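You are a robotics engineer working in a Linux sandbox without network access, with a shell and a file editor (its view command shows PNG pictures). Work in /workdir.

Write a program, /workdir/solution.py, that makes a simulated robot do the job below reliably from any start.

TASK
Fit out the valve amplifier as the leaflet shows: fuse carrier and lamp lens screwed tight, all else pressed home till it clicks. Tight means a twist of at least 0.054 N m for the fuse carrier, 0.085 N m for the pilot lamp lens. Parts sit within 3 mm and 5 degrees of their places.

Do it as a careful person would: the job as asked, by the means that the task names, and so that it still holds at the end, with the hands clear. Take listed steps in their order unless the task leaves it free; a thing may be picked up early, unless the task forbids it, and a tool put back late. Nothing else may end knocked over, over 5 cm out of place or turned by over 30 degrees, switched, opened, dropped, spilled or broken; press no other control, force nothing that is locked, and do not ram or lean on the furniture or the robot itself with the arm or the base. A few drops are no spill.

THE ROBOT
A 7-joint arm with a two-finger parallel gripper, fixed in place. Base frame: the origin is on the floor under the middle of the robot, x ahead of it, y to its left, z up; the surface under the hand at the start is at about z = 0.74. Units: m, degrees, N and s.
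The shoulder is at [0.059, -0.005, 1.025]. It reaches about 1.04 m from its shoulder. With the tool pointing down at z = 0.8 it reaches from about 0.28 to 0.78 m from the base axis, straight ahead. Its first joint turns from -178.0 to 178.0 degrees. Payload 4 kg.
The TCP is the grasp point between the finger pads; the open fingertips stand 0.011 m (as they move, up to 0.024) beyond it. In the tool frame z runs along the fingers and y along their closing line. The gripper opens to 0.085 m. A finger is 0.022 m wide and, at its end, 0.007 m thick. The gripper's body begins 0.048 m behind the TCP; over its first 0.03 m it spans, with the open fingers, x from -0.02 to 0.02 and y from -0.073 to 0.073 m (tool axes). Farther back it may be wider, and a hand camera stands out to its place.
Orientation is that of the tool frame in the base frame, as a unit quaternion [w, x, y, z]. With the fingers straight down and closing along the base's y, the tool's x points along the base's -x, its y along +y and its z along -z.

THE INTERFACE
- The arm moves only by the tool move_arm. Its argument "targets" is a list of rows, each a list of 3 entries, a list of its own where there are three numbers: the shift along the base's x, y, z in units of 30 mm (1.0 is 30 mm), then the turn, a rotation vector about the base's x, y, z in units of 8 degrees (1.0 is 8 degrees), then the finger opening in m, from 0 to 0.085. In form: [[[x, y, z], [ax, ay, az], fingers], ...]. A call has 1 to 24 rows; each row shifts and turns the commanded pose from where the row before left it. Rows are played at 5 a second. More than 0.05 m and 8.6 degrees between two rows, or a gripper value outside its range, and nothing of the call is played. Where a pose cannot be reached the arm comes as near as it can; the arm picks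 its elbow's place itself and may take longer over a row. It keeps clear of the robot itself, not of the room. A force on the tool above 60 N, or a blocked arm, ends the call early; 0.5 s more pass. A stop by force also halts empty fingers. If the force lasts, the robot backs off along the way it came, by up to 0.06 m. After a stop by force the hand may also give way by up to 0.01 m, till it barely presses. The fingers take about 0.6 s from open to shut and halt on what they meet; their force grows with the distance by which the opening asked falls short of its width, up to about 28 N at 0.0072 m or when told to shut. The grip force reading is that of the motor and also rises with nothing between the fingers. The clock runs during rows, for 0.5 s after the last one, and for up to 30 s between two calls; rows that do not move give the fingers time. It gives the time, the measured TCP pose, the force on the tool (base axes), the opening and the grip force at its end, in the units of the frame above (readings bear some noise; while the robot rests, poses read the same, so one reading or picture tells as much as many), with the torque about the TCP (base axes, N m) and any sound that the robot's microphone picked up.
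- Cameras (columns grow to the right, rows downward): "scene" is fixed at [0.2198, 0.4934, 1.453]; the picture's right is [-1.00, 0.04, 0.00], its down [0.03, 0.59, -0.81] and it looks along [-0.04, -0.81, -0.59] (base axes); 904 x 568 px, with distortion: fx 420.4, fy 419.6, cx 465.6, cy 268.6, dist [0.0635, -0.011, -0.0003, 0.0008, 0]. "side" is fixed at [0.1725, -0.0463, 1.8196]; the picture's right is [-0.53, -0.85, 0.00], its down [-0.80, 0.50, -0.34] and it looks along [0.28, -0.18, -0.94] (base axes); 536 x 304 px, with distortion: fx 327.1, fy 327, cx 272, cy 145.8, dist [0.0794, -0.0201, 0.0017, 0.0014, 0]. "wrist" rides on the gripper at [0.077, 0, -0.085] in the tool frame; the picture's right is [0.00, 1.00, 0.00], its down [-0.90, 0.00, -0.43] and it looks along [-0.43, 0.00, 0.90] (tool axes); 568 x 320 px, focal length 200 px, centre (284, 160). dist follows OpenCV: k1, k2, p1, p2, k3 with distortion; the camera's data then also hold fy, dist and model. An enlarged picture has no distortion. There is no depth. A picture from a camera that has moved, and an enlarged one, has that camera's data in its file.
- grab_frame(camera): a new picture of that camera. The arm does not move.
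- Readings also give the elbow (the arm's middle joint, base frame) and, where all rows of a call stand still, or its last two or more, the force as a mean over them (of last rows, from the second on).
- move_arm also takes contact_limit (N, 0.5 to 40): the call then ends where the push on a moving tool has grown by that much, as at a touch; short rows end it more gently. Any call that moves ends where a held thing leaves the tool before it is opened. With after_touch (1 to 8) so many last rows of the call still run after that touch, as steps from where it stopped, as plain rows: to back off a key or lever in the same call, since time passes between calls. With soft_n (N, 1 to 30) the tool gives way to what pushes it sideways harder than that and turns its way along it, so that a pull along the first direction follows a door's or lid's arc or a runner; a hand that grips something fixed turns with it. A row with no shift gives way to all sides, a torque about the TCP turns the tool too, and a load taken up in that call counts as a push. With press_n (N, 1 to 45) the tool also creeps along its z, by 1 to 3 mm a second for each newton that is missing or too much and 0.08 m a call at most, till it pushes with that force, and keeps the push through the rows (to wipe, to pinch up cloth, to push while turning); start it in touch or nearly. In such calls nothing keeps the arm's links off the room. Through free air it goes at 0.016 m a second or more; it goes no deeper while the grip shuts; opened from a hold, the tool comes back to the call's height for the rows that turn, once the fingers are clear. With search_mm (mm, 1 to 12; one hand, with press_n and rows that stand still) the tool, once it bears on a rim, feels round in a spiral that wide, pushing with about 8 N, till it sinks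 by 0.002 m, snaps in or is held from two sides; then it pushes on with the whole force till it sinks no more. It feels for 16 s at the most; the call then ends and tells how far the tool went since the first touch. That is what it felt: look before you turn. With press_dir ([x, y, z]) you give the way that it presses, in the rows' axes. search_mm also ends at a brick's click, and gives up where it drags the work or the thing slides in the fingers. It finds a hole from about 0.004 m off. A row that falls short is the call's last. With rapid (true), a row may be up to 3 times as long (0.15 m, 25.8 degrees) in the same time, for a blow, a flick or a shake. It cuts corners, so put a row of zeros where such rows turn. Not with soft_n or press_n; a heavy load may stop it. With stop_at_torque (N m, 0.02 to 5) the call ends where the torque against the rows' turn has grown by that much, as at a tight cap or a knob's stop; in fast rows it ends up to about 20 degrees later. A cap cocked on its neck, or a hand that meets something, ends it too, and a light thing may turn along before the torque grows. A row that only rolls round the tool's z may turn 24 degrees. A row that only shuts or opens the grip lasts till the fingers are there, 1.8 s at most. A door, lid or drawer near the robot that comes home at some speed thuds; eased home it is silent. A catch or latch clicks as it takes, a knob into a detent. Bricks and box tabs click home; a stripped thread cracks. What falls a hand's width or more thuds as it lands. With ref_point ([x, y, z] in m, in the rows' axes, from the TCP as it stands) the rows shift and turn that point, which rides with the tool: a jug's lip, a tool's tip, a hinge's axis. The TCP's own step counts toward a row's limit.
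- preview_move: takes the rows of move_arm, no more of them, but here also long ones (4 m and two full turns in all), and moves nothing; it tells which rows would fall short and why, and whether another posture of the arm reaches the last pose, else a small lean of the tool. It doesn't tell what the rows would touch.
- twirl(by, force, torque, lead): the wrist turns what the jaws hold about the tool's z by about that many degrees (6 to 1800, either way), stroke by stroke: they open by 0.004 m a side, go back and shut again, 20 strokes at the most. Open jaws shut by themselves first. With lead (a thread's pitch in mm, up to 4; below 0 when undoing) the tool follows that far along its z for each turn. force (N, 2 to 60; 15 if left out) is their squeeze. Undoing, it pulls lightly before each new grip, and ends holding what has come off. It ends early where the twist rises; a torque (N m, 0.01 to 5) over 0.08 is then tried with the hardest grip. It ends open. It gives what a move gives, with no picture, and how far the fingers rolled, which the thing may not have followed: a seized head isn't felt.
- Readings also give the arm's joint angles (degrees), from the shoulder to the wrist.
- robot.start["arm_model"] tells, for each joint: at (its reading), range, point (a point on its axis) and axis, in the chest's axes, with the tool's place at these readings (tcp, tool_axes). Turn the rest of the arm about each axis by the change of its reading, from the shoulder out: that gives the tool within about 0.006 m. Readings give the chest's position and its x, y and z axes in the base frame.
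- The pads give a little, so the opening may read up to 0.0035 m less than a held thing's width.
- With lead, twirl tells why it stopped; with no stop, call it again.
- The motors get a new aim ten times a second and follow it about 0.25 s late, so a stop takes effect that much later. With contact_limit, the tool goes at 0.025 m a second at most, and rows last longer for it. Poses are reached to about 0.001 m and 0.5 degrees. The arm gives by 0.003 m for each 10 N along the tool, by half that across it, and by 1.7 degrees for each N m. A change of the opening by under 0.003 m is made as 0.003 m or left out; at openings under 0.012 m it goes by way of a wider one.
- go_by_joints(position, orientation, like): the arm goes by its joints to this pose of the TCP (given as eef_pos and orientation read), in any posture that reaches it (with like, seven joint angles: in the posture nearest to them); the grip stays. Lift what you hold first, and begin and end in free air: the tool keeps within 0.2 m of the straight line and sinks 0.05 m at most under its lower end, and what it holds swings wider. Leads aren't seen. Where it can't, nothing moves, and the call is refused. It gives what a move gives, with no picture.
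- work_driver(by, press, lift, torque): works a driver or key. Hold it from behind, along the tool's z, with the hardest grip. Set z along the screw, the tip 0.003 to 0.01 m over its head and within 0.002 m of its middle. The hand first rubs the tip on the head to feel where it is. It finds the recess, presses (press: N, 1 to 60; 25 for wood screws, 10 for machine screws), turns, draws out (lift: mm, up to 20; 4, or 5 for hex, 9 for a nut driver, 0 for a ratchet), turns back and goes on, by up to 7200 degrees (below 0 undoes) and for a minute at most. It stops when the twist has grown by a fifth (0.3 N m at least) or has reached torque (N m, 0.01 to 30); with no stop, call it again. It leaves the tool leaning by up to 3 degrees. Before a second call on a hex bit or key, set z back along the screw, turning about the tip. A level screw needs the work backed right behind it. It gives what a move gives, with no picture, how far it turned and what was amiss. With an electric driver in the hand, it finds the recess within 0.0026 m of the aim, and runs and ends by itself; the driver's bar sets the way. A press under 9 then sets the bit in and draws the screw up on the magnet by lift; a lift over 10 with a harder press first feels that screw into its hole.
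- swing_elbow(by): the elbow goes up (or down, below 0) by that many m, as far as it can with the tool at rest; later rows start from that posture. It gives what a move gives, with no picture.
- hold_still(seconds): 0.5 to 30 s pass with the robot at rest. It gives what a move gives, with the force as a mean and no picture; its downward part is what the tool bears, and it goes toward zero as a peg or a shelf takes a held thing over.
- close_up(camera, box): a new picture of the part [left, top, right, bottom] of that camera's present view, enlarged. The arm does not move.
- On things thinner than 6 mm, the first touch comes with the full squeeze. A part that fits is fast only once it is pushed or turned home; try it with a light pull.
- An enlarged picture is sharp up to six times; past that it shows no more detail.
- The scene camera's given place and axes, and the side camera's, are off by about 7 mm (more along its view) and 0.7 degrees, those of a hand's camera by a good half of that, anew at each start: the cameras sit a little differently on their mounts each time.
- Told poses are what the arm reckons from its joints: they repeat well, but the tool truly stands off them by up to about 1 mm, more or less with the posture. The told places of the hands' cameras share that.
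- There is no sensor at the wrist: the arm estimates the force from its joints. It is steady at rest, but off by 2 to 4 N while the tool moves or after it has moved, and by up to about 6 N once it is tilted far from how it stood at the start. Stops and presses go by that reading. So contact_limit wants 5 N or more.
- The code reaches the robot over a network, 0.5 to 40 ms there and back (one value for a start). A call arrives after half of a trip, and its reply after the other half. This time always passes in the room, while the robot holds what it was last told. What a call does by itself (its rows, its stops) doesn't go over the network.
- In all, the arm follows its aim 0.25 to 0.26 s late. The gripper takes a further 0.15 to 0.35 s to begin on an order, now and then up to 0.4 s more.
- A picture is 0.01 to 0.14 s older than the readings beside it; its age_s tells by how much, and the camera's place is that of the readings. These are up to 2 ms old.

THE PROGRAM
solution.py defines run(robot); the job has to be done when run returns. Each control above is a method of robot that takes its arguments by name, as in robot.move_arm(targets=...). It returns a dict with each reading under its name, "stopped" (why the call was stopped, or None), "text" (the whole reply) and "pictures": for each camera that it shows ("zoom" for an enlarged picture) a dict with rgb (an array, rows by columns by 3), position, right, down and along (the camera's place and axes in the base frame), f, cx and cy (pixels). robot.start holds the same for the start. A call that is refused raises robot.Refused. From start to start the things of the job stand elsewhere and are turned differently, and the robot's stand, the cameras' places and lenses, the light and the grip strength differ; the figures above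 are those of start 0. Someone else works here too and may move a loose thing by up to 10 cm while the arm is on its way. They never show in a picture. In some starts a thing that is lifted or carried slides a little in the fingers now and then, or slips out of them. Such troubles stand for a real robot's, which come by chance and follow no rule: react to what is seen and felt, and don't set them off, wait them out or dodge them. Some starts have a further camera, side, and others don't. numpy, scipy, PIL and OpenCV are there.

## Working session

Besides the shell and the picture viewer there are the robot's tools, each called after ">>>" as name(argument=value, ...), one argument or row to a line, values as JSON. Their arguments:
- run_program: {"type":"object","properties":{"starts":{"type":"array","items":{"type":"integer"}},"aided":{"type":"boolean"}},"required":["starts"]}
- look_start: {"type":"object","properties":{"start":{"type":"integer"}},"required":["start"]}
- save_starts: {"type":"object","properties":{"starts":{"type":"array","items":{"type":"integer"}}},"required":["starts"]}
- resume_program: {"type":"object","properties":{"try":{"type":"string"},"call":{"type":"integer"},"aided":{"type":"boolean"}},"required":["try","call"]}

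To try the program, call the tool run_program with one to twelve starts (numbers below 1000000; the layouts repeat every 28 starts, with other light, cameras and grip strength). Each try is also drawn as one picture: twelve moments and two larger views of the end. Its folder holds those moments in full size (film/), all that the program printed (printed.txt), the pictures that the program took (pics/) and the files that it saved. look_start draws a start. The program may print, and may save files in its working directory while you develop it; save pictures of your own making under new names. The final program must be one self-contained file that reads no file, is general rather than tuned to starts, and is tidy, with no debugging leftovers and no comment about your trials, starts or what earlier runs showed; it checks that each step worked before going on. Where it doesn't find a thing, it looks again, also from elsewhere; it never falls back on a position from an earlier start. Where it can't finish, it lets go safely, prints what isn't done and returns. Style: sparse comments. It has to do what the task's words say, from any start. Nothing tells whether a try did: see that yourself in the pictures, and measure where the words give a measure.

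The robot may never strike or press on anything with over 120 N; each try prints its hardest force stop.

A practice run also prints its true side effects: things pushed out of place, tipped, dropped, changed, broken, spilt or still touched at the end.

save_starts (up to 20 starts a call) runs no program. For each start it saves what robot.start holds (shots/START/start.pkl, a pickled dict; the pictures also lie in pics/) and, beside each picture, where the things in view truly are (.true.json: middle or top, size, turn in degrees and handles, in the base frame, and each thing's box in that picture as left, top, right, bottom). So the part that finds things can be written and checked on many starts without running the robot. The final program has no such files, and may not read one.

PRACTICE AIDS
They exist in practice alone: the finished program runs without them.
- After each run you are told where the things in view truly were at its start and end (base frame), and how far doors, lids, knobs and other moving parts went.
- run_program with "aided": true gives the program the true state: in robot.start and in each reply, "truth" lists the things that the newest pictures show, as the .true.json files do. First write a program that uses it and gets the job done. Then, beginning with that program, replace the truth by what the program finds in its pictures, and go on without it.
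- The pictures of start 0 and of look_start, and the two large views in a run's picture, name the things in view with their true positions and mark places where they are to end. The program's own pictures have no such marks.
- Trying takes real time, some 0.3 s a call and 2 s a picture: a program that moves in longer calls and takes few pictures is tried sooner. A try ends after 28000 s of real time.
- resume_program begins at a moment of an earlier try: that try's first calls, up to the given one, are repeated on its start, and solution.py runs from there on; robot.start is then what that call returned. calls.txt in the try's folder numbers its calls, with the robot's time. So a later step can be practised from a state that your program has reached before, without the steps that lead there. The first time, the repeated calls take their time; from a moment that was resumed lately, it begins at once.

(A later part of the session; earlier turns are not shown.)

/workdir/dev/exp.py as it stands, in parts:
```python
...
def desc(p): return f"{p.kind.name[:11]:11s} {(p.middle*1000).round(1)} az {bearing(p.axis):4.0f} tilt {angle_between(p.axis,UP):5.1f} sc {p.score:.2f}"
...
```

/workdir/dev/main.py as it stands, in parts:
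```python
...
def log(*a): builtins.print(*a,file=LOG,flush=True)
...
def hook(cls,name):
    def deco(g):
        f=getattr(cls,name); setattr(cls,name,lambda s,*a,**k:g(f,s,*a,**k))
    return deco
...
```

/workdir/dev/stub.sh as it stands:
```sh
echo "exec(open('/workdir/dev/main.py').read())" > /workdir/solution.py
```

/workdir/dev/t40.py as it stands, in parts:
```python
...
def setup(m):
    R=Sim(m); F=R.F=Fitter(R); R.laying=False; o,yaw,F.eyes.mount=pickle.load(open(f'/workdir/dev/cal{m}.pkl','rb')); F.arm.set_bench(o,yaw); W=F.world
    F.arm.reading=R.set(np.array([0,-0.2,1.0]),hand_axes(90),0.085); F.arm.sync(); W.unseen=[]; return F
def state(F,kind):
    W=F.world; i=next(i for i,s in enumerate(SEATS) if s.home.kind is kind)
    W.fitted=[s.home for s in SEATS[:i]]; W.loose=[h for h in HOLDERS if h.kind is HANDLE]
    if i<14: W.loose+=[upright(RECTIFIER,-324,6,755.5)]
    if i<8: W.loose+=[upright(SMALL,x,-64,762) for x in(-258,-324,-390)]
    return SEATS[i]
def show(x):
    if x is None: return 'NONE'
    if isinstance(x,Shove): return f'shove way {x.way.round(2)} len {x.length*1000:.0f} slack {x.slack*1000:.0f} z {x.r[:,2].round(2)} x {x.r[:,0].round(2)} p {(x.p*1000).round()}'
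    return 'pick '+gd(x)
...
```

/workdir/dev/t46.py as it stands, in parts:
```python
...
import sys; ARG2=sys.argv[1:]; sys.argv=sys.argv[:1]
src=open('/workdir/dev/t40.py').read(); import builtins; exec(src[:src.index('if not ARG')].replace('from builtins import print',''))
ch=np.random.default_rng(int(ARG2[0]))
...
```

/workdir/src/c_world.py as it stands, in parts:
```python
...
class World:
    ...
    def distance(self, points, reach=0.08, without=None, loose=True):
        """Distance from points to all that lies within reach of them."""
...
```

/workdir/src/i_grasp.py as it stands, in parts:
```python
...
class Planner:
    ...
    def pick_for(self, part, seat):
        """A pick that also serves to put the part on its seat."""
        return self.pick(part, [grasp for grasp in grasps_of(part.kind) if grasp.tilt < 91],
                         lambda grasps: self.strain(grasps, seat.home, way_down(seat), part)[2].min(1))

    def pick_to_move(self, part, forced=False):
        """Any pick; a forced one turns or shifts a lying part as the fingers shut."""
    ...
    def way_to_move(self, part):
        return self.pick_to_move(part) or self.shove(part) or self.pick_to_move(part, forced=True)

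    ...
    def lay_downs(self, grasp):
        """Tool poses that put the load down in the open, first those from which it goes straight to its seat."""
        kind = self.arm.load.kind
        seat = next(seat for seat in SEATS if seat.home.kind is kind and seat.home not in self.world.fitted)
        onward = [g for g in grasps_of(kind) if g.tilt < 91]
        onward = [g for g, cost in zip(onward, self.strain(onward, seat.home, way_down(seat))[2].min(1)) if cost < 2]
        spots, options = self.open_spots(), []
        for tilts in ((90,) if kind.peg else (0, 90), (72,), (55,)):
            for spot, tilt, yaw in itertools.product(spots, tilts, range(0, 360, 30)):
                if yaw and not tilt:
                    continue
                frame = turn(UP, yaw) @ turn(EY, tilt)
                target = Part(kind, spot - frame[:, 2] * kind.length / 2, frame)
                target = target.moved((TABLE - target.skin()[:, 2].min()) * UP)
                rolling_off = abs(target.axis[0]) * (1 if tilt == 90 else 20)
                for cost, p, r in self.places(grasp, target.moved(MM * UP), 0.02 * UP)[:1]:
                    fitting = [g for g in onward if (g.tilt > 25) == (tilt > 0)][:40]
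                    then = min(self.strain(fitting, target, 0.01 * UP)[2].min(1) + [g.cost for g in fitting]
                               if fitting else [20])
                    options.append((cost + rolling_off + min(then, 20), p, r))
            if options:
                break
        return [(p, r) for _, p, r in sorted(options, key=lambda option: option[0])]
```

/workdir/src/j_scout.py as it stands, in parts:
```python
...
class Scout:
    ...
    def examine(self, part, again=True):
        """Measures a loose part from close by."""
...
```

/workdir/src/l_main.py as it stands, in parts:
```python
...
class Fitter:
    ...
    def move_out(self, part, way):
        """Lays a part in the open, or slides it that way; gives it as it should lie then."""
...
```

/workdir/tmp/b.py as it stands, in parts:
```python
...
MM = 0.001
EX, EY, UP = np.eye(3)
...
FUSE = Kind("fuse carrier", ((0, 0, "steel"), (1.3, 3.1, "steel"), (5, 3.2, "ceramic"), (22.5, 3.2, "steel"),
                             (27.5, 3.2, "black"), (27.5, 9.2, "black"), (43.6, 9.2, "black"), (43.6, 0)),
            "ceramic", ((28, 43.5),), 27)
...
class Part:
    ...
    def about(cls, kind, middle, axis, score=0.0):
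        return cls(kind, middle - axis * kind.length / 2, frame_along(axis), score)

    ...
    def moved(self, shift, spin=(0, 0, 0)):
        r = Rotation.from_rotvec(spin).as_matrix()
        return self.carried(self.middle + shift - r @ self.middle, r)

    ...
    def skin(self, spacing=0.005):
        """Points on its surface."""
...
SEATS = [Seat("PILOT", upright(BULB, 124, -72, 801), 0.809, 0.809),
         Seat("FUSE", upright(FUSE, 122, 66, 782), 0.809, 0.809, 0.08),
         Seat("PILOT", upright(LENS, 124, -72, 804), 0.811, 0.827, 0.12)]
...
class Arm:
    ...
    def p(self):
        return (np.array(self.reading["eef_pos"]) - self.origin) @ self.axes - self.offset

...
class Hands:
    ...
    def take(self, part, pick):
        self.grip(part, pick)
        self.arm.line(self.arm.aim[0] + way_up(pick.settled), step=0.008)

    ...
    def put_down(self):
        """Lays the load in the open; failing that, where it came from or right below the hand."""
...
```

```bash
cd /workdir; cat dev/t40.py; sed -n 1,202p src/b_model.py
```

```text
"""coverage of awkward places"""
import sys; ARG=sys.argv[1:]; sys.argv=sys.argv[:1]
__name__='x'; exec(open('/workdir/dev/sim.py').read()); from builtins import print
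def setup(m):
    R=Sim(m); F=R.F=Fitter(R); R.laying=False; o,yaw,F.eyes.mount=pickle.load(open(f'/workdir/dev/cal{m}.pkl','rb')); F.arm.set_bench(o,yaw); W=F.world
    F.arm.reading=R.set(np.array([0,-0.2,1.0]),hand_axes(90),0.085); F.arm.sync(); W.unseen=[]; return F
def state(F,kind):
    W=F.world; i=next(i for i,s in enumerate(SEATS) if s.home.kind is kind)
    W.fitted=[s.home for s in SEATS[:i]]; W.loose=[h for h in HOLDERS if h.kind is HANDLE]
    if i<14: W.loose+=[upright(RECTIFIER,-324,6,755.5)]
    if i<8: W.loose+=[upright(SMALL,x,-64,762) for x in(-258,-324,-390)]
    return SEATS[i]
def show(x):
    if x is None: return 'NONE'
    if isinstance(x,Shove): return f'shove way {x.way.round(2)} len {x.length*1000:.0f} slack {x.slack*1000:.0f} z {x.r[:,2].round(2)} x {x.r[:,0].round(2)} p {(x.p*1000).round()}'
    return 'pick '+gd(x)
if not ARG:
  for m in (0,2,12):
    F=setup(m); W=F.world
    for kind,mid,az in ((FUSE,(222.3,98.4,763.2),15),(FUSE,(221,92,763.2),5),(RECTIFIER,(-207.6,5,772),-90),(POWER,(-212,-3,769.5),90),(POWER,(-208.7,-27,769.5),-90),(POWER,(-197,-27,769.5),90),(POWER,(-205,-27,769.5),100),(SHIELD,(-205,-27,768),90),(SMALL,(-205,-27,764.5),90)):
        state(F,kind); P=Part.about(kind,np.array(mid)*MM,heading(az)); W.loose.append(P); t=time.time()
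        print(m,kind.name,mid,show(F.planner.way_to_move(P)),round(time.time()-t,1),flush=True)
else:
    ch=np.random.default_rng(int(ARG[0])); FS=[setup(m) for m in (0,2,12,6)]
    REG={FUSE:(185,500,-160,170),BULB:(300,480,-130,100),LENS:(150,400,-260,-30),BLACK_KNOB:(-50,400,-260,-30),SMALL:(-480,-180,-180,40),SHIELD:(-480,-120,-260,-10),POWER:(-520,-170,-130,150),RECTIFIER:(-520,-170,-130,150)}
    for kind,(x0,x1,y0,y1) in REG.items():
        C={}
        for n in range(int(ARG[1])):
            F=FS[n%4]; W=F.world; seat=state(F,kind)
            while 1:
                ax=UP if not kind.peg and ch.random()<0.3 else heading(ch.uniform(0,360) if ch.random()<0.6 else ch.integers(4)*90+ch.normal()*4)
                b=Part.about(kind,np.array([ch.uniform(x0,x1),ch.uniform(y0,y1),0])*MM,ax,0.3)
                z=BOARD if abs(b.middle[0])<0.428 and abs(b.middle[1])<0.154 else TABLE
                b=b.moved((z-b.skin()[:,2].min())*UP)
                sk=b.skin(); up=sk[sk[:,2]>z+0.003]
                if W.distance(sk).min()>-0.0005 and (W.distance(up)<np.minimum(up[:,2]-z-0.0005,0.02)).any(): break
            W.loose.append(b)
            if F.planner.pick_for(b,seat): k='direct'
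            else:
                x=F.planner.way_to_move(b)
                k='none' if x is None else 'shove' if isinstance(x,Shove) else 'forced' if angle_between(x.settled.axis,b.axis)>5 or np.linalg.norm(x.settled.middle-b.middle)>0.005 else 'move'
                if k=='none':
                    L=W.loose; W.loose=[b]; k='clear' if F.planner.way_to_move(b) else 'none'; W.loose=L
                    if k=='none': print('   ',n%4,desc(b),flush=True)
            C[k]=C.get(k,0)+1
        print(kind.name,C,flush=True)
# ---------------------------------------------------------------- the kit, in millimetres where whole

TABLE, BOARD, DECK = 0.740, 0.754, 0.804
DECK_HALF = (0.180, 0.105)
DIALS = np.array([[x, -0.072, DECK] for x in (-0.115, -0.067, -0.019, 0.029, 0.077)])
LABELS = DIALS[[0, -1]] - 0.0235 * EY

BLOCKS = {  # x, y and z ranges
    "table": (-665, 720, -420, 385, 690, 740),
    "board": (-428, 428, -154, 154, 730, 754),
    "rack": (-418, -230, -83, 33, 750, 768),
    "handle block": (233, 327, -43, 83, 750, 767),
    "bulb block": (368, 402, -33, 63, 750, 783),
    "wall": (-1500, 1500, 385, 600, 0, 2000),
    "shelf": (-1200, -675, -600, 400, 0, 2000),
}
CHASSIS = {
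    "chassis": (-180, 180, -105, 105, 750, 804),
    "big core": (-55, 23, 50, 91, 800, 863),
    "big bells": (-48, 16, 32, 106, 800, 856),
    "small core": (-146, -75, 50, 91, 800, 851),
    "small bells": (-138, -82, 36, 104, 800, 846),
}
POSTS = [(x / MM, -72, 4, 815) for x in DIALS[:, 0]] + [(x, -12, 12.5, 820) for x in (-118, -66, -14)]  # x, y, r, top
POSTS += [(46, -8, 16, 808.3), (112, -8, 16, 808.3), (66, 66, 16, 808.3), (124, -72, 8.5, 809), (122, 66, 9.5, 809)]

FINISHES = {  # what a pixel counts for: as it is, if loose, dark, pale, orange; and the finish's shine
    "black": (-1.0, 1.0, 1.0, 0.0, -0.8, 0.0),
    "cream": (-0.8, 0.3, -0.2, 1.5, -0.3, 0.5),
    "ceramic": (-0.8, 0.9, 0.0, 0.9, -0.5, 0.0),
    "steel": (-0.8, 0.3, 0.7, 1.5, -0.3, 0.85),
    "hollow": (-0.6, 0.3, 1.0, 1.0, -0.3, 0.0),
    "glass": (-0.8, 0.4, 1.4, 0.8, -0.3, 0.0),
    "getter": (-0.9, 0.5, 1.4, 0.8, -0.3, 0.4),
    "pins": (-0.2, 0.0, 0.6, 0.8, 0.3, 0.0),
    "mirror": (-0.4, 0.3, 0.6, 0.8, -0.2, 1.0),
    "orange": (-1.0, 0.6, -0.3, 0.0, 1.8, 0.0),
}


@dataclass(eq=False)
class Kind:
    """A turned part."""
    name: str
    outline: tuple  # (height, radius, finish up to the next point), from the middle of the foot to the top
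    mark: str  # the finish that tells it from others
    grips: tuple = ()  # ranges of height where the fingers may take it
    peg: float = 0  # length that goes into a hole
    rings: tuple = ()  # (height, radius) of discs seen through the glass

    def __post_init__(self):
        self.heights, self.radii = np.array([row[:2] for row in self.outline], float).T * MM
        self.length, self.radius, self.peg = self.heights.max(), self.radii.max(), self.peg * MM
        self.finishes = [row[2] for row in self.outline[:-1]]
        self.sides = np.hypot(np.diff(self.heights), np.diff(self.radii))
        self.normals = np.c_[np.diff(self.heights), -np.diff(self.radii)] / self.sides[:, None]
        self.drums = []
        for a, b, r in zip(self.heights[:-1], self.heights[1:], np.maximum(self.radii[:-1], self.radii[1:])):
            if b > a and self.drums and abs(r - self.drums[-1][2]) < 1.2 * MM:
                self.drums[-1] = self.drums[-1][0], b, max(r, self.drums[-1][2])
            elif b > a:
                self.drums.append((a, b, r))

    def radius_at(self, height):
        return np.interp(height, self.heights[1:-1], self.radii[1:-1])


def knob(colour):
    outline = (0, 0, colour), (0, 12, colour), (3, 12, colour), (5, 9.4, colour), (19, 8.7, colour), (19, 0)
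    return Kind(colour + " knob", outline, colour, ((5.5, 19),))


def rod(name, length, radius):
    return Kind(name, ((0, 0, "steel"), (0, radius, "steel"), (length, radius, "steel"), (length, 0)), "steel")


BULB = Kind("pilot bulb", ((0, 0, "pins"), (0, 4, "pins"), (8, 4, "cream"), (8.5, 6, "cream"), (22, 6, "cream"),
                           (25.3, 3.6, "cream"), (25.7, 0)), "cream", ((9, 22),), 8)
FUSE = Kind("fuse carrier", ((0, 0, "steel"), (1.3, 3.1, "steel"), (5, 3.2, "ceramic"), (22.5, 3.2, "steel"),
                             (27.5, 3.2, "black"), (27.5, 9.2, "black"), (43.6, 9.2, "black"), (43.6, 0)),
            "ceramic", ((28, 43.5),), 27)
LENS = Kind("lamp lens", ((0, 0, "hollow"), (0, 12.3, "mirror"), (17, 12.3, "mirror"), (17, 11.2, "orange"),
                          (24, 11.2, "orange"), (28.3, 8, "orange"), (30, 0)), "orange", ((0.5, 16.5),))
CREAM_KNOB, BLACK_KNOB = knob("cream"), knob("black")
SMALL = Kind("small valve", ((0, 0, "pins"), (0, 6.3, "pins"), (6, 6.3, "pins"), (7, 10.4, "glass"),
                             (44, 10.4, "getter"), (48, 10.1, "getter"), (53, 5.8, "getter"), (55, 0)),
             "getter", ((8, 47),), 6, ((14, 8), (39.5, 8)))
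SHIELD = Kind("valve shield", ((0, 0, "hollow"), (0, 13.9, "steel"), (58.5, 13.9, "steel"), (60, 12, "steel"),
                               (60, 5.5, "black"), (60, 0)), "steel", ((1, 58),))
OCTAL = (0, 0, "pins"), (0, 3.7, "pins"), (3.5, 3.7, "pins"), (3.5, 9.7, "pins")
POWER = Kind("power valve", (*OCTAL, (12.5, 9.7, "black"), (12.5, 15.9, "black"), (31, 15.9, "black"),
                             (31, 14.5, "glass"), (67.5, 14.5, "getter"), (73, 14, "getter"), (80, 8.5, "getter"),
                             (83, 0)), "black", ((13, 30.5), (31.5, 71)), 12.5, ((39.5, 12), (67, 12)))
RECTIFIER = Kind("rectifier", (*OCTAL, (12.5, 9.7, "orange"), (12.5, 15.9, "orange"), (30.5, 15.9, "orange"),
                               (30.5, 14.5, "glass"), (39, 15.5, "glass"), (61, 19.5, "glass"), (71, 17.5, "glass"),
                               (80, 13, "glass"), (85.5, 12.6, "getter"), (91, 12.3, "getter"), (95, 7.5, "getter"),
                               (97, 0)), "orange", ((13, 30), (56, 66), (80, 91)), 12.5, ((39.5, 12), (75, 12)))
BAR, LEG, PEG = rod("bar", 70, 6), rod("leg", 42, 6), rod("peg", 10, 3.7)
HANDLE = Kind("handle", rod("", 68, 51).outline, "steel", peg=10)
BAR_HEIGHT, LEG_SPREAD = 0.0625, 0.045


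@dataclass(eq=False)
class Part:
    kind: Kind
    foot: np.ndarray
    frame: np.ndarray  # its z runs from foot to top; a handle's bar lies along its y
    score: float = 0.0

    @classmethod
    def about(cls, kind, middle, axis, score=0.0):
        return cls(kind, middle - axis * kind.length / 2, frame_along(axis), score)

    @property
    def axis(self):
        return self.frame[:, 2]

    @property
    def middle(self):
        return self.at(self.kind.length / 2)

    def at(self, height):
        return self.foot + np.asarray(height)[..., None] * self.axis

    def carried(self, p, r):
        """The part as it lies when the frame that it is given in takes that pose."""
        return Part(self.kind, p + r @ self.foot, r @ self.frame, self.score)

    def seen_from(self, p, r):
        return self.carried(-p @ r, r.T)

    def moved(self, shift, spin=(0, 0, 0)):
        r = Rotation.from_rotvec(spin).as_matrix()
        return self.carried(self.middle + shift - r @ self.middle, r)

    def pieces(self):
        """The turned parts that it consists of."""
        if self.kind is not HANDLE:
            return [self]
        pieces = [Part.about(BAR, BAR_HEIGHT * UP, EY)]
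        pieces += [Part(kind, np.array([0, y, z]), np.eye(3)) for y in (-LEG_SPREAD, LEG_SPREAD)
                   for kind, z in ((LEG, HANDLE.peg), (PEG, 0))]
        return [piece.carried(self.foot, self.frame) for piece in pieces]

    def drums(self):
        stretch = {BAR: 0.016}
        return [(piece.at((a + b) / 2), piece.axis, (b - a) / 2 + stretch.get(piece.kind, 0), radius)
                for piece in self.pieces() for a, b, radius in piece.kind.drums]

    def skin(self, spacing=0.005):
        """Points on its surface."""
        points = []
        for piece in self.pieces():
            kind = piece.kind
            heights = np.r_[kind.heights + 1e-6, kind.heights - 1e-6, np.arange(0, kind.length, spacing)]
            heights = np.unique(heights.clip(0, kind.length))
            ring = heading(np.arange(0, 360, 30)) @ piece.frame.T
            points.append(piece.at(heights)[:, None] + kind.radius_at(heights)[:, None, None] * ring)
        return np.vstack(points).reshape(-1, 3)


def upright(kind, x, y, z):
    return Part(kind, np.array([x, y, z]) * MM, np.eye(3))


HOLDERS = [upright(BULB, 385, -15, 775), upright(FUSE, 385, 45, 756)]
HOLDERS += [upright(kind, x, y, z) for x in (-258, -324, -390)
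            for kind, y, z in ((SMALL, -64, 762), (POWER, 6, 755.5), (RECTIFIER, 6, 755.5))]
HOLDERS += [upright(HANDLE, x, 20, 758) for x in (250, 310)]


@dataclass(eq=False)
class Seat:
    label: str
    home: Part
    rim: float  # height of the foot where a part that is off centre is held up
    clear: float  # height of the foot over all that stands on the seat
    torque: float = 0  # to screw it with

    def __post_init__(self):
        self.on_chassis = self.home.foot


def stands_in(part, seat):
    return (part.kind is seat.home.kind and np.linalg.norm((part.foot - seat.home.foot)[:2]) < 0.004
            and angle_between(part.axis, UP) < 6 and part.foot[2] < seat.rim - 0.0015)


SEATS = [Seat("PILOT", upright(BULB, 124, -72, 801), 0.809, 0.809),
         Seat("FUSE", upright(FUSE, 122, 66, 782), 0.809, 0.809, 0.08),
         Seat("PILOT", upright(LENS, 124, -72, 804), 0.811, 0.827, 0.12)]
SEATS += [Seat(f"dial {i + 1}", upright(BLACK_KNOB if 0 < i < 4 else CREAM_KNOB, x / MM, -72, 806), 0.815, 0.815)
          for i, x in enumerate(DIALS[:, 0])]
SEATS += [Seat(f"ECC83 {i + 1}", upright(kind, x, -12, z), rim, clear)
          for kind, z, rim, clear in ((SMALL, 805, 0.814, 0.820), (SHIELD, 804, 0.820, 0.860))
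          for i, x in enumerate((-118, -66, -14))]
SEATS += [Seat(label, upright(kind, x, y, 796), 0.8083, 0.8083) for label, kind, x, y in
          (("5Y3", RECTIFIER, 66, 66), ("left 6V6", POWER, 46, -8), ("right 6V6", POWER, 112, -8))]
SEATS += [Seat(side + " grommets", upright(HANDLE, x, 0, 796), 0.806, 0.806)
          for side, x in (("left", -166), ("right", 166))]
```

```bash
cd /workdir; cat > dev/t47.py <<'E'
"""dry run: fuse on its cap"""
import sys; ARG2=sys.argv[1:]; sys.argv=sys.argv[:1]
src=open('/workdir/dev/t40.py').read(); import builtins; exec(src[:src.index('if not ARG')].replace('from builtins import print',''))
P=builtins.print
for kind in (FUSE,):
  for m,xy in ((0,(0.2,-0.2)),(2,(0.3,-0.12)),(6,(-0.1,-0.25))):
    F=setup(m); W=F.world; seat=state(F,kind); F.open_seats=SEATS[SEATS.index(seat):]; F.stale=False
    W.loose=[p for p in W.loose if p.kind is not kind]
    b=Part.about(kind,np.array([*xy,0]),-UP,0.3); b=b.moved((0.83-b.skin()[:,2].min())*UP)
    while W.distance(b.skin()).min()>0.0003: b=b.moved(-0.5*MM*UP)
    W.loose.append(b)
    P('pick_for',F.planner.pick_for(b,seat)); w=F.planner.way_to_move(b); P(show(w))
    F.hands.take(b,w); g=F.hands.grasp; P('grasp tilt',g.tilt, 'held',desc(F.hands.held))
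    L=F.planner.lay_downs(g); P(len(L))
    b=F.hands.put_down(); P(desc(b))
E
python3 dev/t47.py 2>&1 | tail -20
```

```text
pick_for None
pick tilt 130 cam+ w 18 open 34 lean  50 cost 5.2
grasp tilt 130.00000000000003 held fuse carrie [ 200.  -200.   769.8] az  -44 tilt 180.0 sc 0.30
0
fuse carrie [ 200.  -200.   761.8] az   37 tilt 180.0 sc 0.30
pick_for None
pick tilt 110 cam- w 18 open 34 lean  70 cost 4.6
grasp tilt 110.00000000000001 held fuse carrie [ 300.  -120.   783.8] az    4 tilt 180.0 sc 0.30
0
fuse carrie [ 300.  -120.   767.8] az   40 tilt 180.0 sc 0.30
pick_for None
pick tilt 130 cam+ w 18 open 34 lean  50 cost 5.1
grasp tilt 130.00000000000003 held fuse carrie [-100.  -250.   769.8] az  -52 tilt 180.0 sc 0.30
0
fuse carrie [-100.  -250.   761.8] az   47 tilt 180.0 sc 0.30
```

```bash
cd /workdir; sed -i 's/for tilts in ((90,) if kind.peg else (0, 90), (72,), (55,)):/for tilts in ((90,) if kind.peg else (0, 90), (72, 108), (55, 125)):/' src/i_grasp.py; python3 dev/t47.py 2>&1 | tail -20
```

```text
pick_for None
pick tilt 130 cam+ w 18 open 34 lean  50 cost 5.2
grasp tilt 130.00000000000003 held fuse carrie [ 200.  -200.   769.8] az  -44 tilt 180.0 sc 0.30
31
fuse carrie [-200.  -226.1  749.2] az  -90 tilt  90.0 sc 0.30
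pick_for None
pick tilt 110 cam- w 18 open 34 lean  70 cost 4.6
grasp tilt 110.00000000000001 held fuse carrie [ 300.  -120.   783.8] az    4 tilt 180.0 sc 0.30
36
fuse carrie [ 350.  -256.1  749.2] az  -90 tilt  90.0 sc 0.30
pick_for None
pick tilt 130 cam+ w 18 open 34 lean  50 cost 5.1
grasp tilt 130.00000000000003 held fuse carrie [-100.  -250.   769.8] az  -52 tilt 180.0 sc 0.30
29
fuse carrie [ 350.  -256.1  749.2] az  -90 tilt  90.0 sc 0.30
```

```bash
cd /workdir; cp dev/hooks_base.py dev/hooks.py; cat >> dev/hooks.py <<'E'
LAID=set(); RNG=np.random.default_rng(int(time.time()*1000)%100000); SH=[0]
@hook(Planner,'lay_downs')
def _(f,s,g):
    L=f(s,g)
    if SH[0]:
        SH[0]=0; ld=s.arm.load
        L2=[x for x in L if abs((x[1]@ld.axis)[2])<0.7] or L
        L=[L2[i] for i in RNG.permutation(len(L2))]
    return L
@hook(Fitter,'fetch')
def _(f,s,part,seat):
    if seat not in LAID:
        LAID.add(seat); log('  TEST lay down'); w=s.planner.pick_to_move(part)
        if w:
            SH[0]=1; part=s.scout.examine(s.move_out(part,w))
    return f(s,part,seat)
E
echo '{"cached":1,"limit":4500,"same":4,"seats":[0,1,2,3,8,11,15]}' > dev/cfg.json; sh dev/stub.sh; ls data; cat dev/S; cat dev/exp.py | head -30
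```

```text
0
1
10
12
13
2
4
6
8
9
#!/usr/bin/env python3
# summary of a batch: final errors, in-hand errors, sounds
import sys,glob,re
for d in sorted(glob.glob(f'/workdir/runs/{sys.argv[1]}*')):
    L=open(d+'/log.txt').read().split('\n'); out=[]; seat=''
    for l in L:
        if l.startswith('== seat'): seat=l.split()[2]
        m=re.search(r'done #(\d+) err \[(.*?)\] tilt [\d.]+/(\d+)',l)
        if m:
            e=[float(x) for x in m[2].split()]; n=sum(x*x for x in e)**.5
            if n<30 and (n>1.8 or int(m[3])>2): out.append(f's{seat} done#{m[1]} {e} t{m[3]}')
        m=re.search(r'held #(\d+).*before err \[(.*?)\] tilt [\d.]+/(\d+)',l)
        if m:
            e=[float(x) for x in m[2].split()]; n=sum(x*x for x in e)**.5
            if n<30 and (n>2.5 or int(m[3])>3): out.append(f's{seat} held#{m[1]} {e} t{m[3]}')
        m=re.search(r"c(\d+) .*heard: ([^']*)",l)
        if m and m[2]!='snap': out.append(f's{seat} c{m[1]} {m[2]}')
    print(d.split('/')[-1],'search',sum('search_mm' in l for l in L),'put',sum('put at' in l for l in L),'|','; '.join(out))
exec(open('/workdir/dev/load.py').read())
SHOTS=[]
def brief(arm,tag=''):
    r=arm.reading
    skip=('time','eef_pos','orientation','force','ft_torque','width','grasp_force','joint angles','elbow','joints allow','chest','mean force')
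    extra=[l for l in r['text'].split('\n') if not l.startswith(skip)]
    print(tag,r['time'],(arm.p*1000).round(1),'F',arm.force.round(1),'T',r['ft_torque'],'w',r['width'],r['grasp_force'],'J',np.round(r['joint angles']).astype(int),extra or '')
def keep(v,tag=''):
    v.tag=tag; SHOTS.append(dict(v.picture,tag=tag,at=v.at,axes=v.axes,hand=getattr(v,'hand',None))); return v
def save(): pickle.dump(SHOTS,open('shots.pkl','wb'))
def fixed_zoom(arm,point,zoom=6,cam='scene'):
    pic=arm.robot.start['pictures'][cam] if 'pictures' in arm.robot.start and cam in arm.robot.start['pictures'] else START['pictures'][cam]
    v=View(pic,arm); size=np.array(v.rgb.shape[1::-1]); half=size/2/zoom
    m=np.clip(v.project(point),half,size-half)
    v=View(arm.robot.close_up(camera=cam,box=np.r_[m-half,m+half].tolist())['pictures']['zoom'],arm); v.hand=arm.p,arm.r,arm.width
    return v
def things(arm,truth,name):
    return [dict(t,c=(np.array(t['centre'])-arm.origin)@arm.axes) for t in truth if name in t['name']]
def loadviews(path):
    out=[]
    for s in pickle.load(open(path,'rb')):
        v=View.__new__(View); v.picture=s; v.rgb=s['rgb']; v.focal=np.array([s['f'],s.get('fy',s['f'])]); v.centre=np.array([s['cx'],s['cy']])-0.5
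        v.dist=s.get('dist'); v.at=s['at']; v.axes=s['axes']; v.tag=s['tag']; v.hand=s.get('hand'); v.on_hand=True; out.append(v)
    return out
class DevRobot:
    """Fills in what a resumed start lacks."""
    def __init__(s,robot,n):
        s.robot=robot; st=start_of(n); s.start=dict(st); s.start.update({k:v for k,v in robot.start.items() if k!='pictures'}); s.first=st
    def __getattr__(s,k): return getattr(s.robot,k)
def setup(robot,n=0,cal=None):
```

>>> run_program(
  starts=[0,2,4,6,9,12],
  aided=true,
)

```text
start 0: the program ran to its end; ended at 924 s after 426 calls; force stops 0; side effects: none; picture: runs/027_start0/film.png
truly, at the start (base frame, m): valve shield middle [0.677, 0.015, 0.754], turned 132.0 degrees; small valve middle [0.812, -0.027, 0.79], turned -135.0 degrees; valve shield middle [0.629, -0.002, 0.754], turned 106.0 degrees; small valve middle [0.765, -0.074, 0.79], turned -135.0 degrees; fluted knob middle [0.349, -0.325, 0.749], turned 139.0 degrees; valve shield middle [0.819, 0.045, 0.763], turned 70.0 degrees; black-based power valve middle [0.823, -0.266, 0.769], turned -118.0 degrees; black-based power valve middle [0.778, -0.226, 0.769], turned -56.0 degrees; small valve middle [0.718, -0.12, 0.79], turned -135.0 degrees; brown-based rectifier valve middle [0.815, -0.123, 0.804], turned -135.0 degrees; fuse carrier middle [0.273, -0.652, 0.756], turned -41.0 degrees; pilot bulb middle [0.299, -0.61, 0.788], turned -135.0 degrees; fluted knob middle [0.169, -0.487, 0.749], turned -92.0 degrees; pilot lamp lens middle [0.214, -0.525, 0.769], turned -135.0 degrees; fluted knob middle [0.147, -0.557, 0.749], turned 1.0 degrees; fluted knob middle [0.238, -0.409, 0.749], turned -51.0 degrees
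truly, at the end (base frame, m): valve shield middle [0.657, -0.257, 0.834], turned -134.0 degrees; small valve middle [0.812, -0.027, 0.79], turned -135.0 degrees; valve shield middle [0.629, -0.002, 0.754], turned 106.0 degrees; small valve middle [0.765, -0.074, 0.79], turned -135.0 degrees; fluted knob middle [0.349, -0.325, 0.749], turned 139.0 degrees; valve shield middle [0.819, 0.046, 0.763], turned 70.0 degrees; black-based power valve middle [0.823, -0.266, 0.769], turned -118.0 degrees; black-based power valve middle [0.544, -0.375, 0.838], turned -59.0 degrees; small valve middle [0.657, -0.257, 0.833], turned -26.0 degrees; brown-based rectifier valve middle [0.815, -0.123, 0.804], turned -135.0 degrees; fuse carrier middle [0.542, -0.482, 0.804], turned 84.0 degrees; fluted knob middle [0.169, -0.487, 0.749], turned -92.0 degrees; pilot lamp lens middle [0.443, -0.385, 0.819], turned -100.0 degrees; fluted knob middle [0.147, -0.557, 0.749], turned 1.0 degrees; fluted knob middle [0.238, -0.409, 0.749], turned -51.0 degrees; fluted knob middle [0.612, -0.216, 0.816], turned -66.0 degrees
12 open; {}

start 2: the program ran to its end; ended at 979 s after 442 calls; force stops 0; side effects: none; picture: runs/027_start2/film.png
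truly, at the start (base frame, m): valve shield middle [0.214, 0.6, 0.784], turned -45.0 degrees; small valve middle [0.168, 0.741, 0.79], turned -45.0 degrees; valve shield middle [0.146, 0.531, 0.754], turned -89.0 degrees; small valve middle [0.215, 0.694, 0.79], turned -45.0 degrees; fluted knob middle [0.493, 0.243, 0.749], turned 156.0 degrees; valve shield middle [0.046, 0.644, 0.754], turned 104.0 degrees; black-based power valve middle [0.218, 0.791, 0.797], turned -45.0 degrees; black-based power valve middle [0.351, 0.673, 0.77], turned -133.0 degrees; small valve middle [0.262, 0.648, 0.79], turned -45.0 degrees; brown-based rectifier valve middle [0.264, 0.744, 0.804], turned -45.0 degrees; fuse carrier middle [0.77, 0.146, 0.749], turned -136.0 degrees; pilot bulb middle [0.752, 0.229, 0.788], turned -45.0 degrees; fluted knob middle [0.7, 0.075, 0.749], turned 47.0 degrees; pilot lamp lens middle [0.593, 0.13, 0.755], turned 89.0 degrees; fluted knob middle [0.55, 0.191, 0.749], turned -68.0 degrees; fluted knob middle [0.547, 0.272, 0.763], turned -109.0 degrees
truly, at the end (base frame, m): valve shield middle [0.398, 0.586, 0.834], turned 57.0 degrees; small valve middle [0.168, 0.741, 0.79], turned -45.0 degrees; valve shield middle [0.146, 0.531, 0.754], turned -89.0 degrees; small valve middle [0.215, 0.694, 0.79], turned -45.0 degrees; fluted knob middle [0.493, 0.243, 0.749], turned 156.0 degrees; valve shield middle [0.046, 0.644, 0.754], turned 104.0 degrees; black-based power valve middle [0.517, 0.473, 0.837], turned -55.0 degrees; black-based power valve middle [0.353, 0.671, 0.769], turned -56.0 degrees; small valve middle [0.398, 0.586, 0.833], turned 48.0 degrees; brown-based rectifier valve middle [0.264, 0.744, 0.804], turned -45.0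 degrees; fuse carrier middle [0.623, 0.472, 0.804], turned 105.0 degrees; fluted knob middle [0.7, 0.075, 0.749], turned 47.0 degrees; pilot lamp lens middle [0.527, 0.373, 0.819], turned 125.0 degrees; fluted knob middle [0.55, 0.191, 0.749], turned -68.0 degrees; fluted knob middle [0.547, 0.272, 0.763], turned -109.0 degrees; fluted knob middle [0.358, 0.542, 0.816], turned -27.0 degrees
12 open; {}

start 4: the program ran to its end; ended at 1062 s after 485 calls; force stops 0; side effects: none; picture: runs/027_start4/film.png
truly, at the start (base frame, m): valve shield middle [0.621, 0.023, 0.754], turned 120.0 degrees; small valve middle [0.812, -0.027, 0.79], turned -135.0 degrees; valve shield middle [0.67, 0.061, 0.754], turned 113.0 degrees; small valve middle [0.765, -0.074, 0.79], turned -135.0 degrees; fluted knob middle [0.206, -0.467, 0.749], turned -15.0 degrees; valve shield middle [0.642, -0.009, 0.754], turned 107.0 degrees; black-based power valve middle [1.002, -0.078, 0.755], turned 158.0 degrees; black-based power valve middle [0.677, -0.154, 0.77], turned 140.0 degrees; small valve middle [0.718, -0.12, 0.79], turned -135.0 degrees; brown-based rectifier valve middle [0.815, -0.123, 0.804], turned -135.0 degrees; fuse carrier middle [0.336, -0.743, 0.749], turned -110.0 degrees; pilot bulb middle [0.299, -0.61, 0.788], turned -135.0 degrees; fluted knob middle [0.276, -0.393, 0.749], turned -42.0 degrees; pilot lamp lens middle [0.197, -0.6, 0.755], turned -1.0 degrees; fluted knob middle [0.15, -0.549, 0.749], turned 152.0 degrees; fluted knob middle [0.346, -0.416, 0.763], turned 70.0 degrees
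truly, at the end (base frame, m): valve shield middle [0.621, 0.023, 0.754], turned 120.0 degrees; small valve middle [0.812, -0.027, 0.79], turned -135.0 degrees; valve shield middle [0.657, -0.257, 0.834], turned 161.0 degrees; small valve middle [0.765, -0.074, 0.79], turned -135.0 degrees; fluted knob middle [0.206, -0.467, 0.749], turned -15.0 degrees; valve shield middle [0.642, -0.009, 0.754], turned 107.0 degrees; black-based power valve middle [0.543, -0.375, 0.838], turned 156.0 degrees; black-based power valve middle [0.676, -0.156, 0.769], turned -144.0 degrees; small valve middle [0.657, -0.257, 0.833], turned -24.0 degrees; brown-based rectifier valve middle [0.815, -0.123, 0.804], turned -135.0 degrees; fuse carrier middle [0.542, -0.482, 0.804], turned 2.0 degrees; fluted knob middle [0.276, -0.393, 0.749], turned -42.0 degrees; pilot lamp lens middle [0.443, -0.385, 0.819], turned 80.0 degrees; fluted knob middle [0.116, -0.459, 0.749], turned 150.0 degrees; fluted knob middle [0.346, -0.416, 0.763], turned 70.0 degrees; fluted knob middle [0.612, -0.216, 0.816], turned 136.0 degrees
12 open; {'power valve, left 6V6: the fingers missed the power valve': 1}

start 6: the program ran to its end; ended at 899 s after 406 calls; force stops 0; side effects: none; picture: runs/027_start6/film.png
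truly, at the start (base frame, m): valve shield middle [0.652, -0.071, 0.754], turned 77.0 degrees; small valve middle [0.812, -0.098, 0.79], turned -135.0 degrees; valve shield middle [0.682, -0.026, 0.754], turned 105.0 degrees; small valve middle [0.765, -0.144, 0.79], turned -135.0 degrees; fluted knob middle [0.36, -0.537, 0.763], turned 118.0 degrees; valve shield middle [0.718, -0.097, 0.784], turned -135.0 degrees; black-based power valve middle [0.607, -0.196, 0.769], turned -29.0 degrees; black-based power valve middle [0.775, -0.301, 0.769], turned -78.0 degrees; small valve middle [0.718, -0.191, 0.79], turned -135.0 degrees; brown-based rectifier valve middle [0.815, -0.194, 0.804], turned -135.0 degrees; fuse carrier middle [0.492, -0.664, 0.763], turned -91.0 degrees; pilot bulb middle [0.299, -0.681, 0.788], turned -135.0 degrees; fluted knob middle [0.193, -0.476, 0.749], turned -120.0 degrees; pilot lamp lens middle [0.25, -0.501, 0.755], turned 31.0 degrees; fluted knob middle [0.298, -0.395, 0.749], turned -149.0 degrees; fluted knob middle [0.229, -0.451, 0.749], turned 167.0 degrees
truly, at the end (base frame, m): valve shield middle [0.652, -0.071, 0.754], turned 77.0 degrees; small valve middle [0.812, -0.098, 0.79], turned -135.0 degrees; valve shield middle [0.682, -0.026, 0.754], turned 105.0 degrees; small valve middle [0.765, -0.144, 0.79], turned -135.0 degrees; fluted knob middle [0.36, -0.537, 0.763], turned 118.0 degrees; valve shield middle [0.657, -0.327, 0.834], turned -117.0 degrees; black-based power valve middle [0.544, -0.446, 0.838], turned 141.0 degrees; black-based power valve middle [0.775, -0.301, 0.769], turned -78.0 degrees; small valve middle [0.657, -0.327, 0.833], turned -41.0 degrees; brown-based rectifier valve middle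 [0.815, -0.194, 0.804], turned -135.0 degrees; fuse carrier middle [0.542, -0.552, 0.804], turned -39.0 degrees; fluted knob middle [0.193, -0.476, 0.749], turned -120.0 degrees; pilot lamp lens middle [0.443, -0.456, 0.819], turned 53.0 degrees; fluted knob middle [0.298, -0.395, 0.749], turned -149.0 degrees; fluted knob middle [0.612, -0.287, 0.816], turned -52.0 degrees; fluted knob middle [0.157, -0.606, 0.755], turned 174.0 degrees
12 open; {}

start 9: the program ran to its end; ended at 1187 s after 551 calls; force stops 0; side effects: none; picture: runs/027_start9/film.png
truly, at the start (base frame, m): valve shield middle [0.629, -0.05, 0.754], turned 136.0 degrees; small valve middle [0.812, -0.027, 0.79], turned -135.0 degrees; valve shield middle [0.602, 0.014, 0.754], turned 140.0 degrees; small valve middle [0.765, -0.074, 0.79], turned -135.0 degrees; fluted knob middle [0.322, -0.291, 0.749], turned 2.0 degrees; valve shield middle [0.734, 0.107, 0.754], turned 45.0 degrees; black-based power valve middle [0.861, -0.076, 0.797], turned -135.0 degrees; black-based power valve middle [0.768, -0.17, 0.797], turned -135.0 degrees; small valve middle [0.718, -0.12, 0.79], turned -135.0 degrees; brown-based rectifier valve middle [0.815, -0.123, 0.804], turned -135.0 degrees; fuse carrier middle [0.252, -0.669, 0.749], turned 107.0 degrees; pilot bulb middle [0.299, -0.61, 0.788], turned -135.0 degrees; fluted knob middle [0.362, -0.451, 0.763], turned -43.0 degrees; pilot lamp lens middle [0.336, -0.392, 0.769], turned 30.0 degrees; fluted knob middle [0.157, -0.454, 0.749], turned 61.0 degrees; fluted knob middle [0.137, -0.519, 0.749], turned 143.0 degrees
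truly, at the end (base frame, m): valve shield middle [0.629, -0.05, 0.754], turned 136.0 degrees; small valve middle [0.812, -0.027, 0.79], turned -135.0 degrees; valve shield middle [0.657, -0.257, 0.834], turned 147.0 degrees; small valve middle [0.657, -0.257, 0.833], turned -168.0 degrees; fluted knob middle [0.322, -0.291, 0.749], turned 2.0 degrees; valve shield middle [0.734, 0.107, 0.754], turned 45.0 degrees; black-based power valve middle [0.861, -0.076, 0.797], turned -135.0 degrees; black-based power valve middle [0.544, -0.375, 0.838], turned -163.0 degrees; small valve middle [0.718, -0.12, 0.79], turned -135.0 degrees; brown-based rectifier valve middle [0.815, -0.123, 0.804], turned -135.0 degrees; fuse carrier middle [0.542, -0.482, 0.804], turned 82.0 degrees; pilot bulb middle [0.443, -0.385, 0.814], turned -22.0 degrees; fluted knob middle [0.362, -0.451, 0.763], turned -43.0 degrees; pilot lamp lens middle [0.443, -0.385, 0.819], turned 36.0 degrees; fluted knob middle [0.157, -0.454, 0.749], turned 61.0 degrees; fluted knob middle [0.613, -0.216, 0.816], turned 79.0 degrees
12 open; {'valve shield, ECC83 1: the valve shield slipped out': 1}

start 12: the program ran to its end; ended at 978 s after 448 calls; force stops 0; side effects: none; picture: runs/027_start12/film.png
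truly, at the start (base frame, m): valve shield middle [0.6, -0.144, 0.784], turned -135.0 degrees; small valve middle [0.741, -0.098, 0.79], turned -135.0 degrees; valve shield middle [0.584, -0.013, 0.754], turned -31.0 degrees; small valve middle [0.694, -0.144, 0.79], turned -135.0 degrees; fluted knob middle [0.303, -0.518, 0.763], turned -4.0 degrees; valve shield middle [0.518, -0.121, 0.754], turned 171.0 degrees; black-based power valve middle [0.791, -0.147, 0.797], turned -135.0 degrees; black-based power valve middle [0.76, -0.353, 0.77], turned 140.0 degrees; small valve middle [0.648, -0.191, 0.79], turned -135.0 degrees; brown-based rectifier valve middle [0.928, -0.112, 0.758], turned -3.0 degrees; fuse carrier middle [0.207, -0.76, 0.749], turned -74.0 degrees; pilot bulb middle [0.228, -0.681, 0.788], turned -135.0 degrees; fluted knob middle [0.052, -0.571, 0.749], turned -92.0 degrees; pilot lamp lens middle [0.113, -0.559, 0.752], turned 35.0 degrees; fluted knob middle [0.142, -0.496, 0.749], turned -68.0 degrees; fluted knob middle [0.217, -0.381, 0.749], turned -108.0 degrees
truly, at the end (base frame, m): valve shield middle [0.586, -0.327, 0.834], turned -103.0 degrees; small valve middle [0.741, -0.098, 0.79], turned -135.0 degrees; valve shield middle [0.584, -0.013, 0.754], turned -31.0 degrees; small valve middle [0.694, -0.144, 0.79], turned -135.0 degrees; fluted knob middle [0.303, -0.518, 0.763], turned -4.0 degrees; valve shield middle [0.518, -0.121, 0.754], turned 171.0 degrees; black-based power valve middle [0.472, -0.446, 0.838], turned -162.0 degrees; black-based power valve middle [0.758, -0.355, 0.769], turned -143.0 degrees; small valve middle [0.586, -0.327, 0.833], turned -70.0 degrees; brown-based rectifier valve middle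 [0.928, -0.112, 0.758], turned -3.0 degrees; fuse carrier middle [0.471, -0.552, 0.804], turned -4.0 degrees; fluted knob middle [0.052, -0.571, 0.749], turned -92.0 degrees; pilot lamp lens middle [0.372, -0.456, 0.819], turned 156.0 degrees; fluted knob middle [0.142, -0.496, 0.749], turned -68.0 degrees; fluted knob middle [0.542, -0.287, 0.816], turned 11.0 degrees; fluted knob middle [0.229, -0.454, 0.749], turned -44.0 degrees
12 open; {}
```

```bash
cd /workdir; dev/S 027; for d in runs/027*; do echo $d; grep -E "^== seat|take|PRINT|put at" $d/log.txt | cut -c1-110 | awk '/^== seat/{printf "\n%s %s:", $3,$4} /take/{printf " [t%s l%s]", $3, $12} /PRINT/{printf " !%s", $0} /put at/{printf " put"}'; echo; done
```

```text
027_start0 search 1 put 8 | s0 held#7 [0.6, -0.2, 0.9] t4; s11 done#40 [-0.1, -1.7, 0.7] t0
027_start12 search 1 put 8 | s0 held#7 [1.6, -0.9, -1.7] t4; s0 done#8 [2.1, -1.3, -0.1] t0; s1 held#13 [3.7, 0.2, 1.7] t2; s1 done#16 [1.8, -0.7, -0.1] t0; s3 done#30 [1.9, -0.9, -0.4] t0; s8 held#35 [2.3, 0.1, -1.0] t1; s8 done#36 [2.6, -0.8, -0.4] t1; s11 held#41 [2.5, 0.1, -1.0] t0; s11 done#42 [1.9, -0.3, 0.1] t0
027_start2 search 1 put 8 | 
027_start4 search 0 put 7 | s0 held#5 [-0.9, 0.0, -0.3] t4; s15 held#46 [0.8, 1.5, -2.2] t1
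027_start6 search 0 put 7 | s0 held#5 [-0.3, 0.8, 1.4] t5; s15 held#43 [0.9, -0.4, 3.1] t1
027_start9 search 0 put 11 | 
runs/027_start0

0 pilot: [t0 l0] put [t75 l16] put [t30 l56]
1 fuse: [t110 l2] put [t45 l45]
2 lamp: [t15 l15] put [t0 l0]
3 cream: [t30 l30] put [t45 l54]
8 small: [t75 l75] put [t30 l60]
11 valve: [t90 l0] put [t75 l21]
15 power: [t90 l15] put [t30 l61]
runs/027_start12

0 pilot: [t4 l3] put [t75 l17] put [t30 l56]
1 fuse: [t90 l15] put [t60 l32]
2 lamp: [t75 l15] put [t30 l60]
3 cream: [t30 l30] put [t45 l55]
8 small: [t45 l45] put [t30 l58]
11 valve: [t75 l75] put [t75 l15]
15 power: [t60 l60] put [t45 l48]
runs/027_start2

0 pilot: [t4 l4] put [t75 l11] put [t30 l61]
1 fuse: [t75 l12] put [t30 l58]
2 lamp: [t15 l15] put [t0 l0]
3 cream: [t30 l30] put [t45 l53]
8 small: [t45 l45] put [t30 l57]
11 valve: [t75 l75] put [t30 l60]
15 power: [t60 l60] put [t60 l31]
runs/027_start4

0 pilot: [t4 l4] put [t30 l56]
1 fuse: [t60 l29] put [t30 l60]
2 lamp: [t15 l15] put [t0 l0]
3 cream: [t30 l30] put [t45 l52]
8 small: [t75 l75] put [t30 l60]
11 valve: [t90 l0] put [t60 l30]
15 power: [t45 l48] !PRINT power valve, left 6V6: the fingers missed the power valve [t45 l50] put [t45 l47]
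runs/027_start6

0 pilot: [t4 l4] put [t30 l57]
1 fuse: [t60 l30] put [t30 l60]
2 lamp: [t15 l15] put [t0 l0]
3 cream: [t30 l30] put [t45 l54]
8 small: [t75 l75] put [t30 l58]
11 valve: [t75 l75] put [t75 l15]
15 power: [t75 l17] put [t45 l46]
runs/027_start9

0 pilot: [t0 l0] put [t75 l16] put [t75 l17] put [t75 l19] put [t30 l61]
1 fuse: [t75 l15] put [t90 l0] put [t45 l46]
2 lamp: [t15 l15] put [t0 l0]
3 cream: [t30 l30] put [t45 l53]
8 small: [t75 l75] put [t90 l1]
11 valve: [t90 l0] put [t75 l21] !PRINT valve shield, ECC83 1: the valve shield slipped out [t45 l45]
15 power: [t60 l60] put [t45 l46]
```

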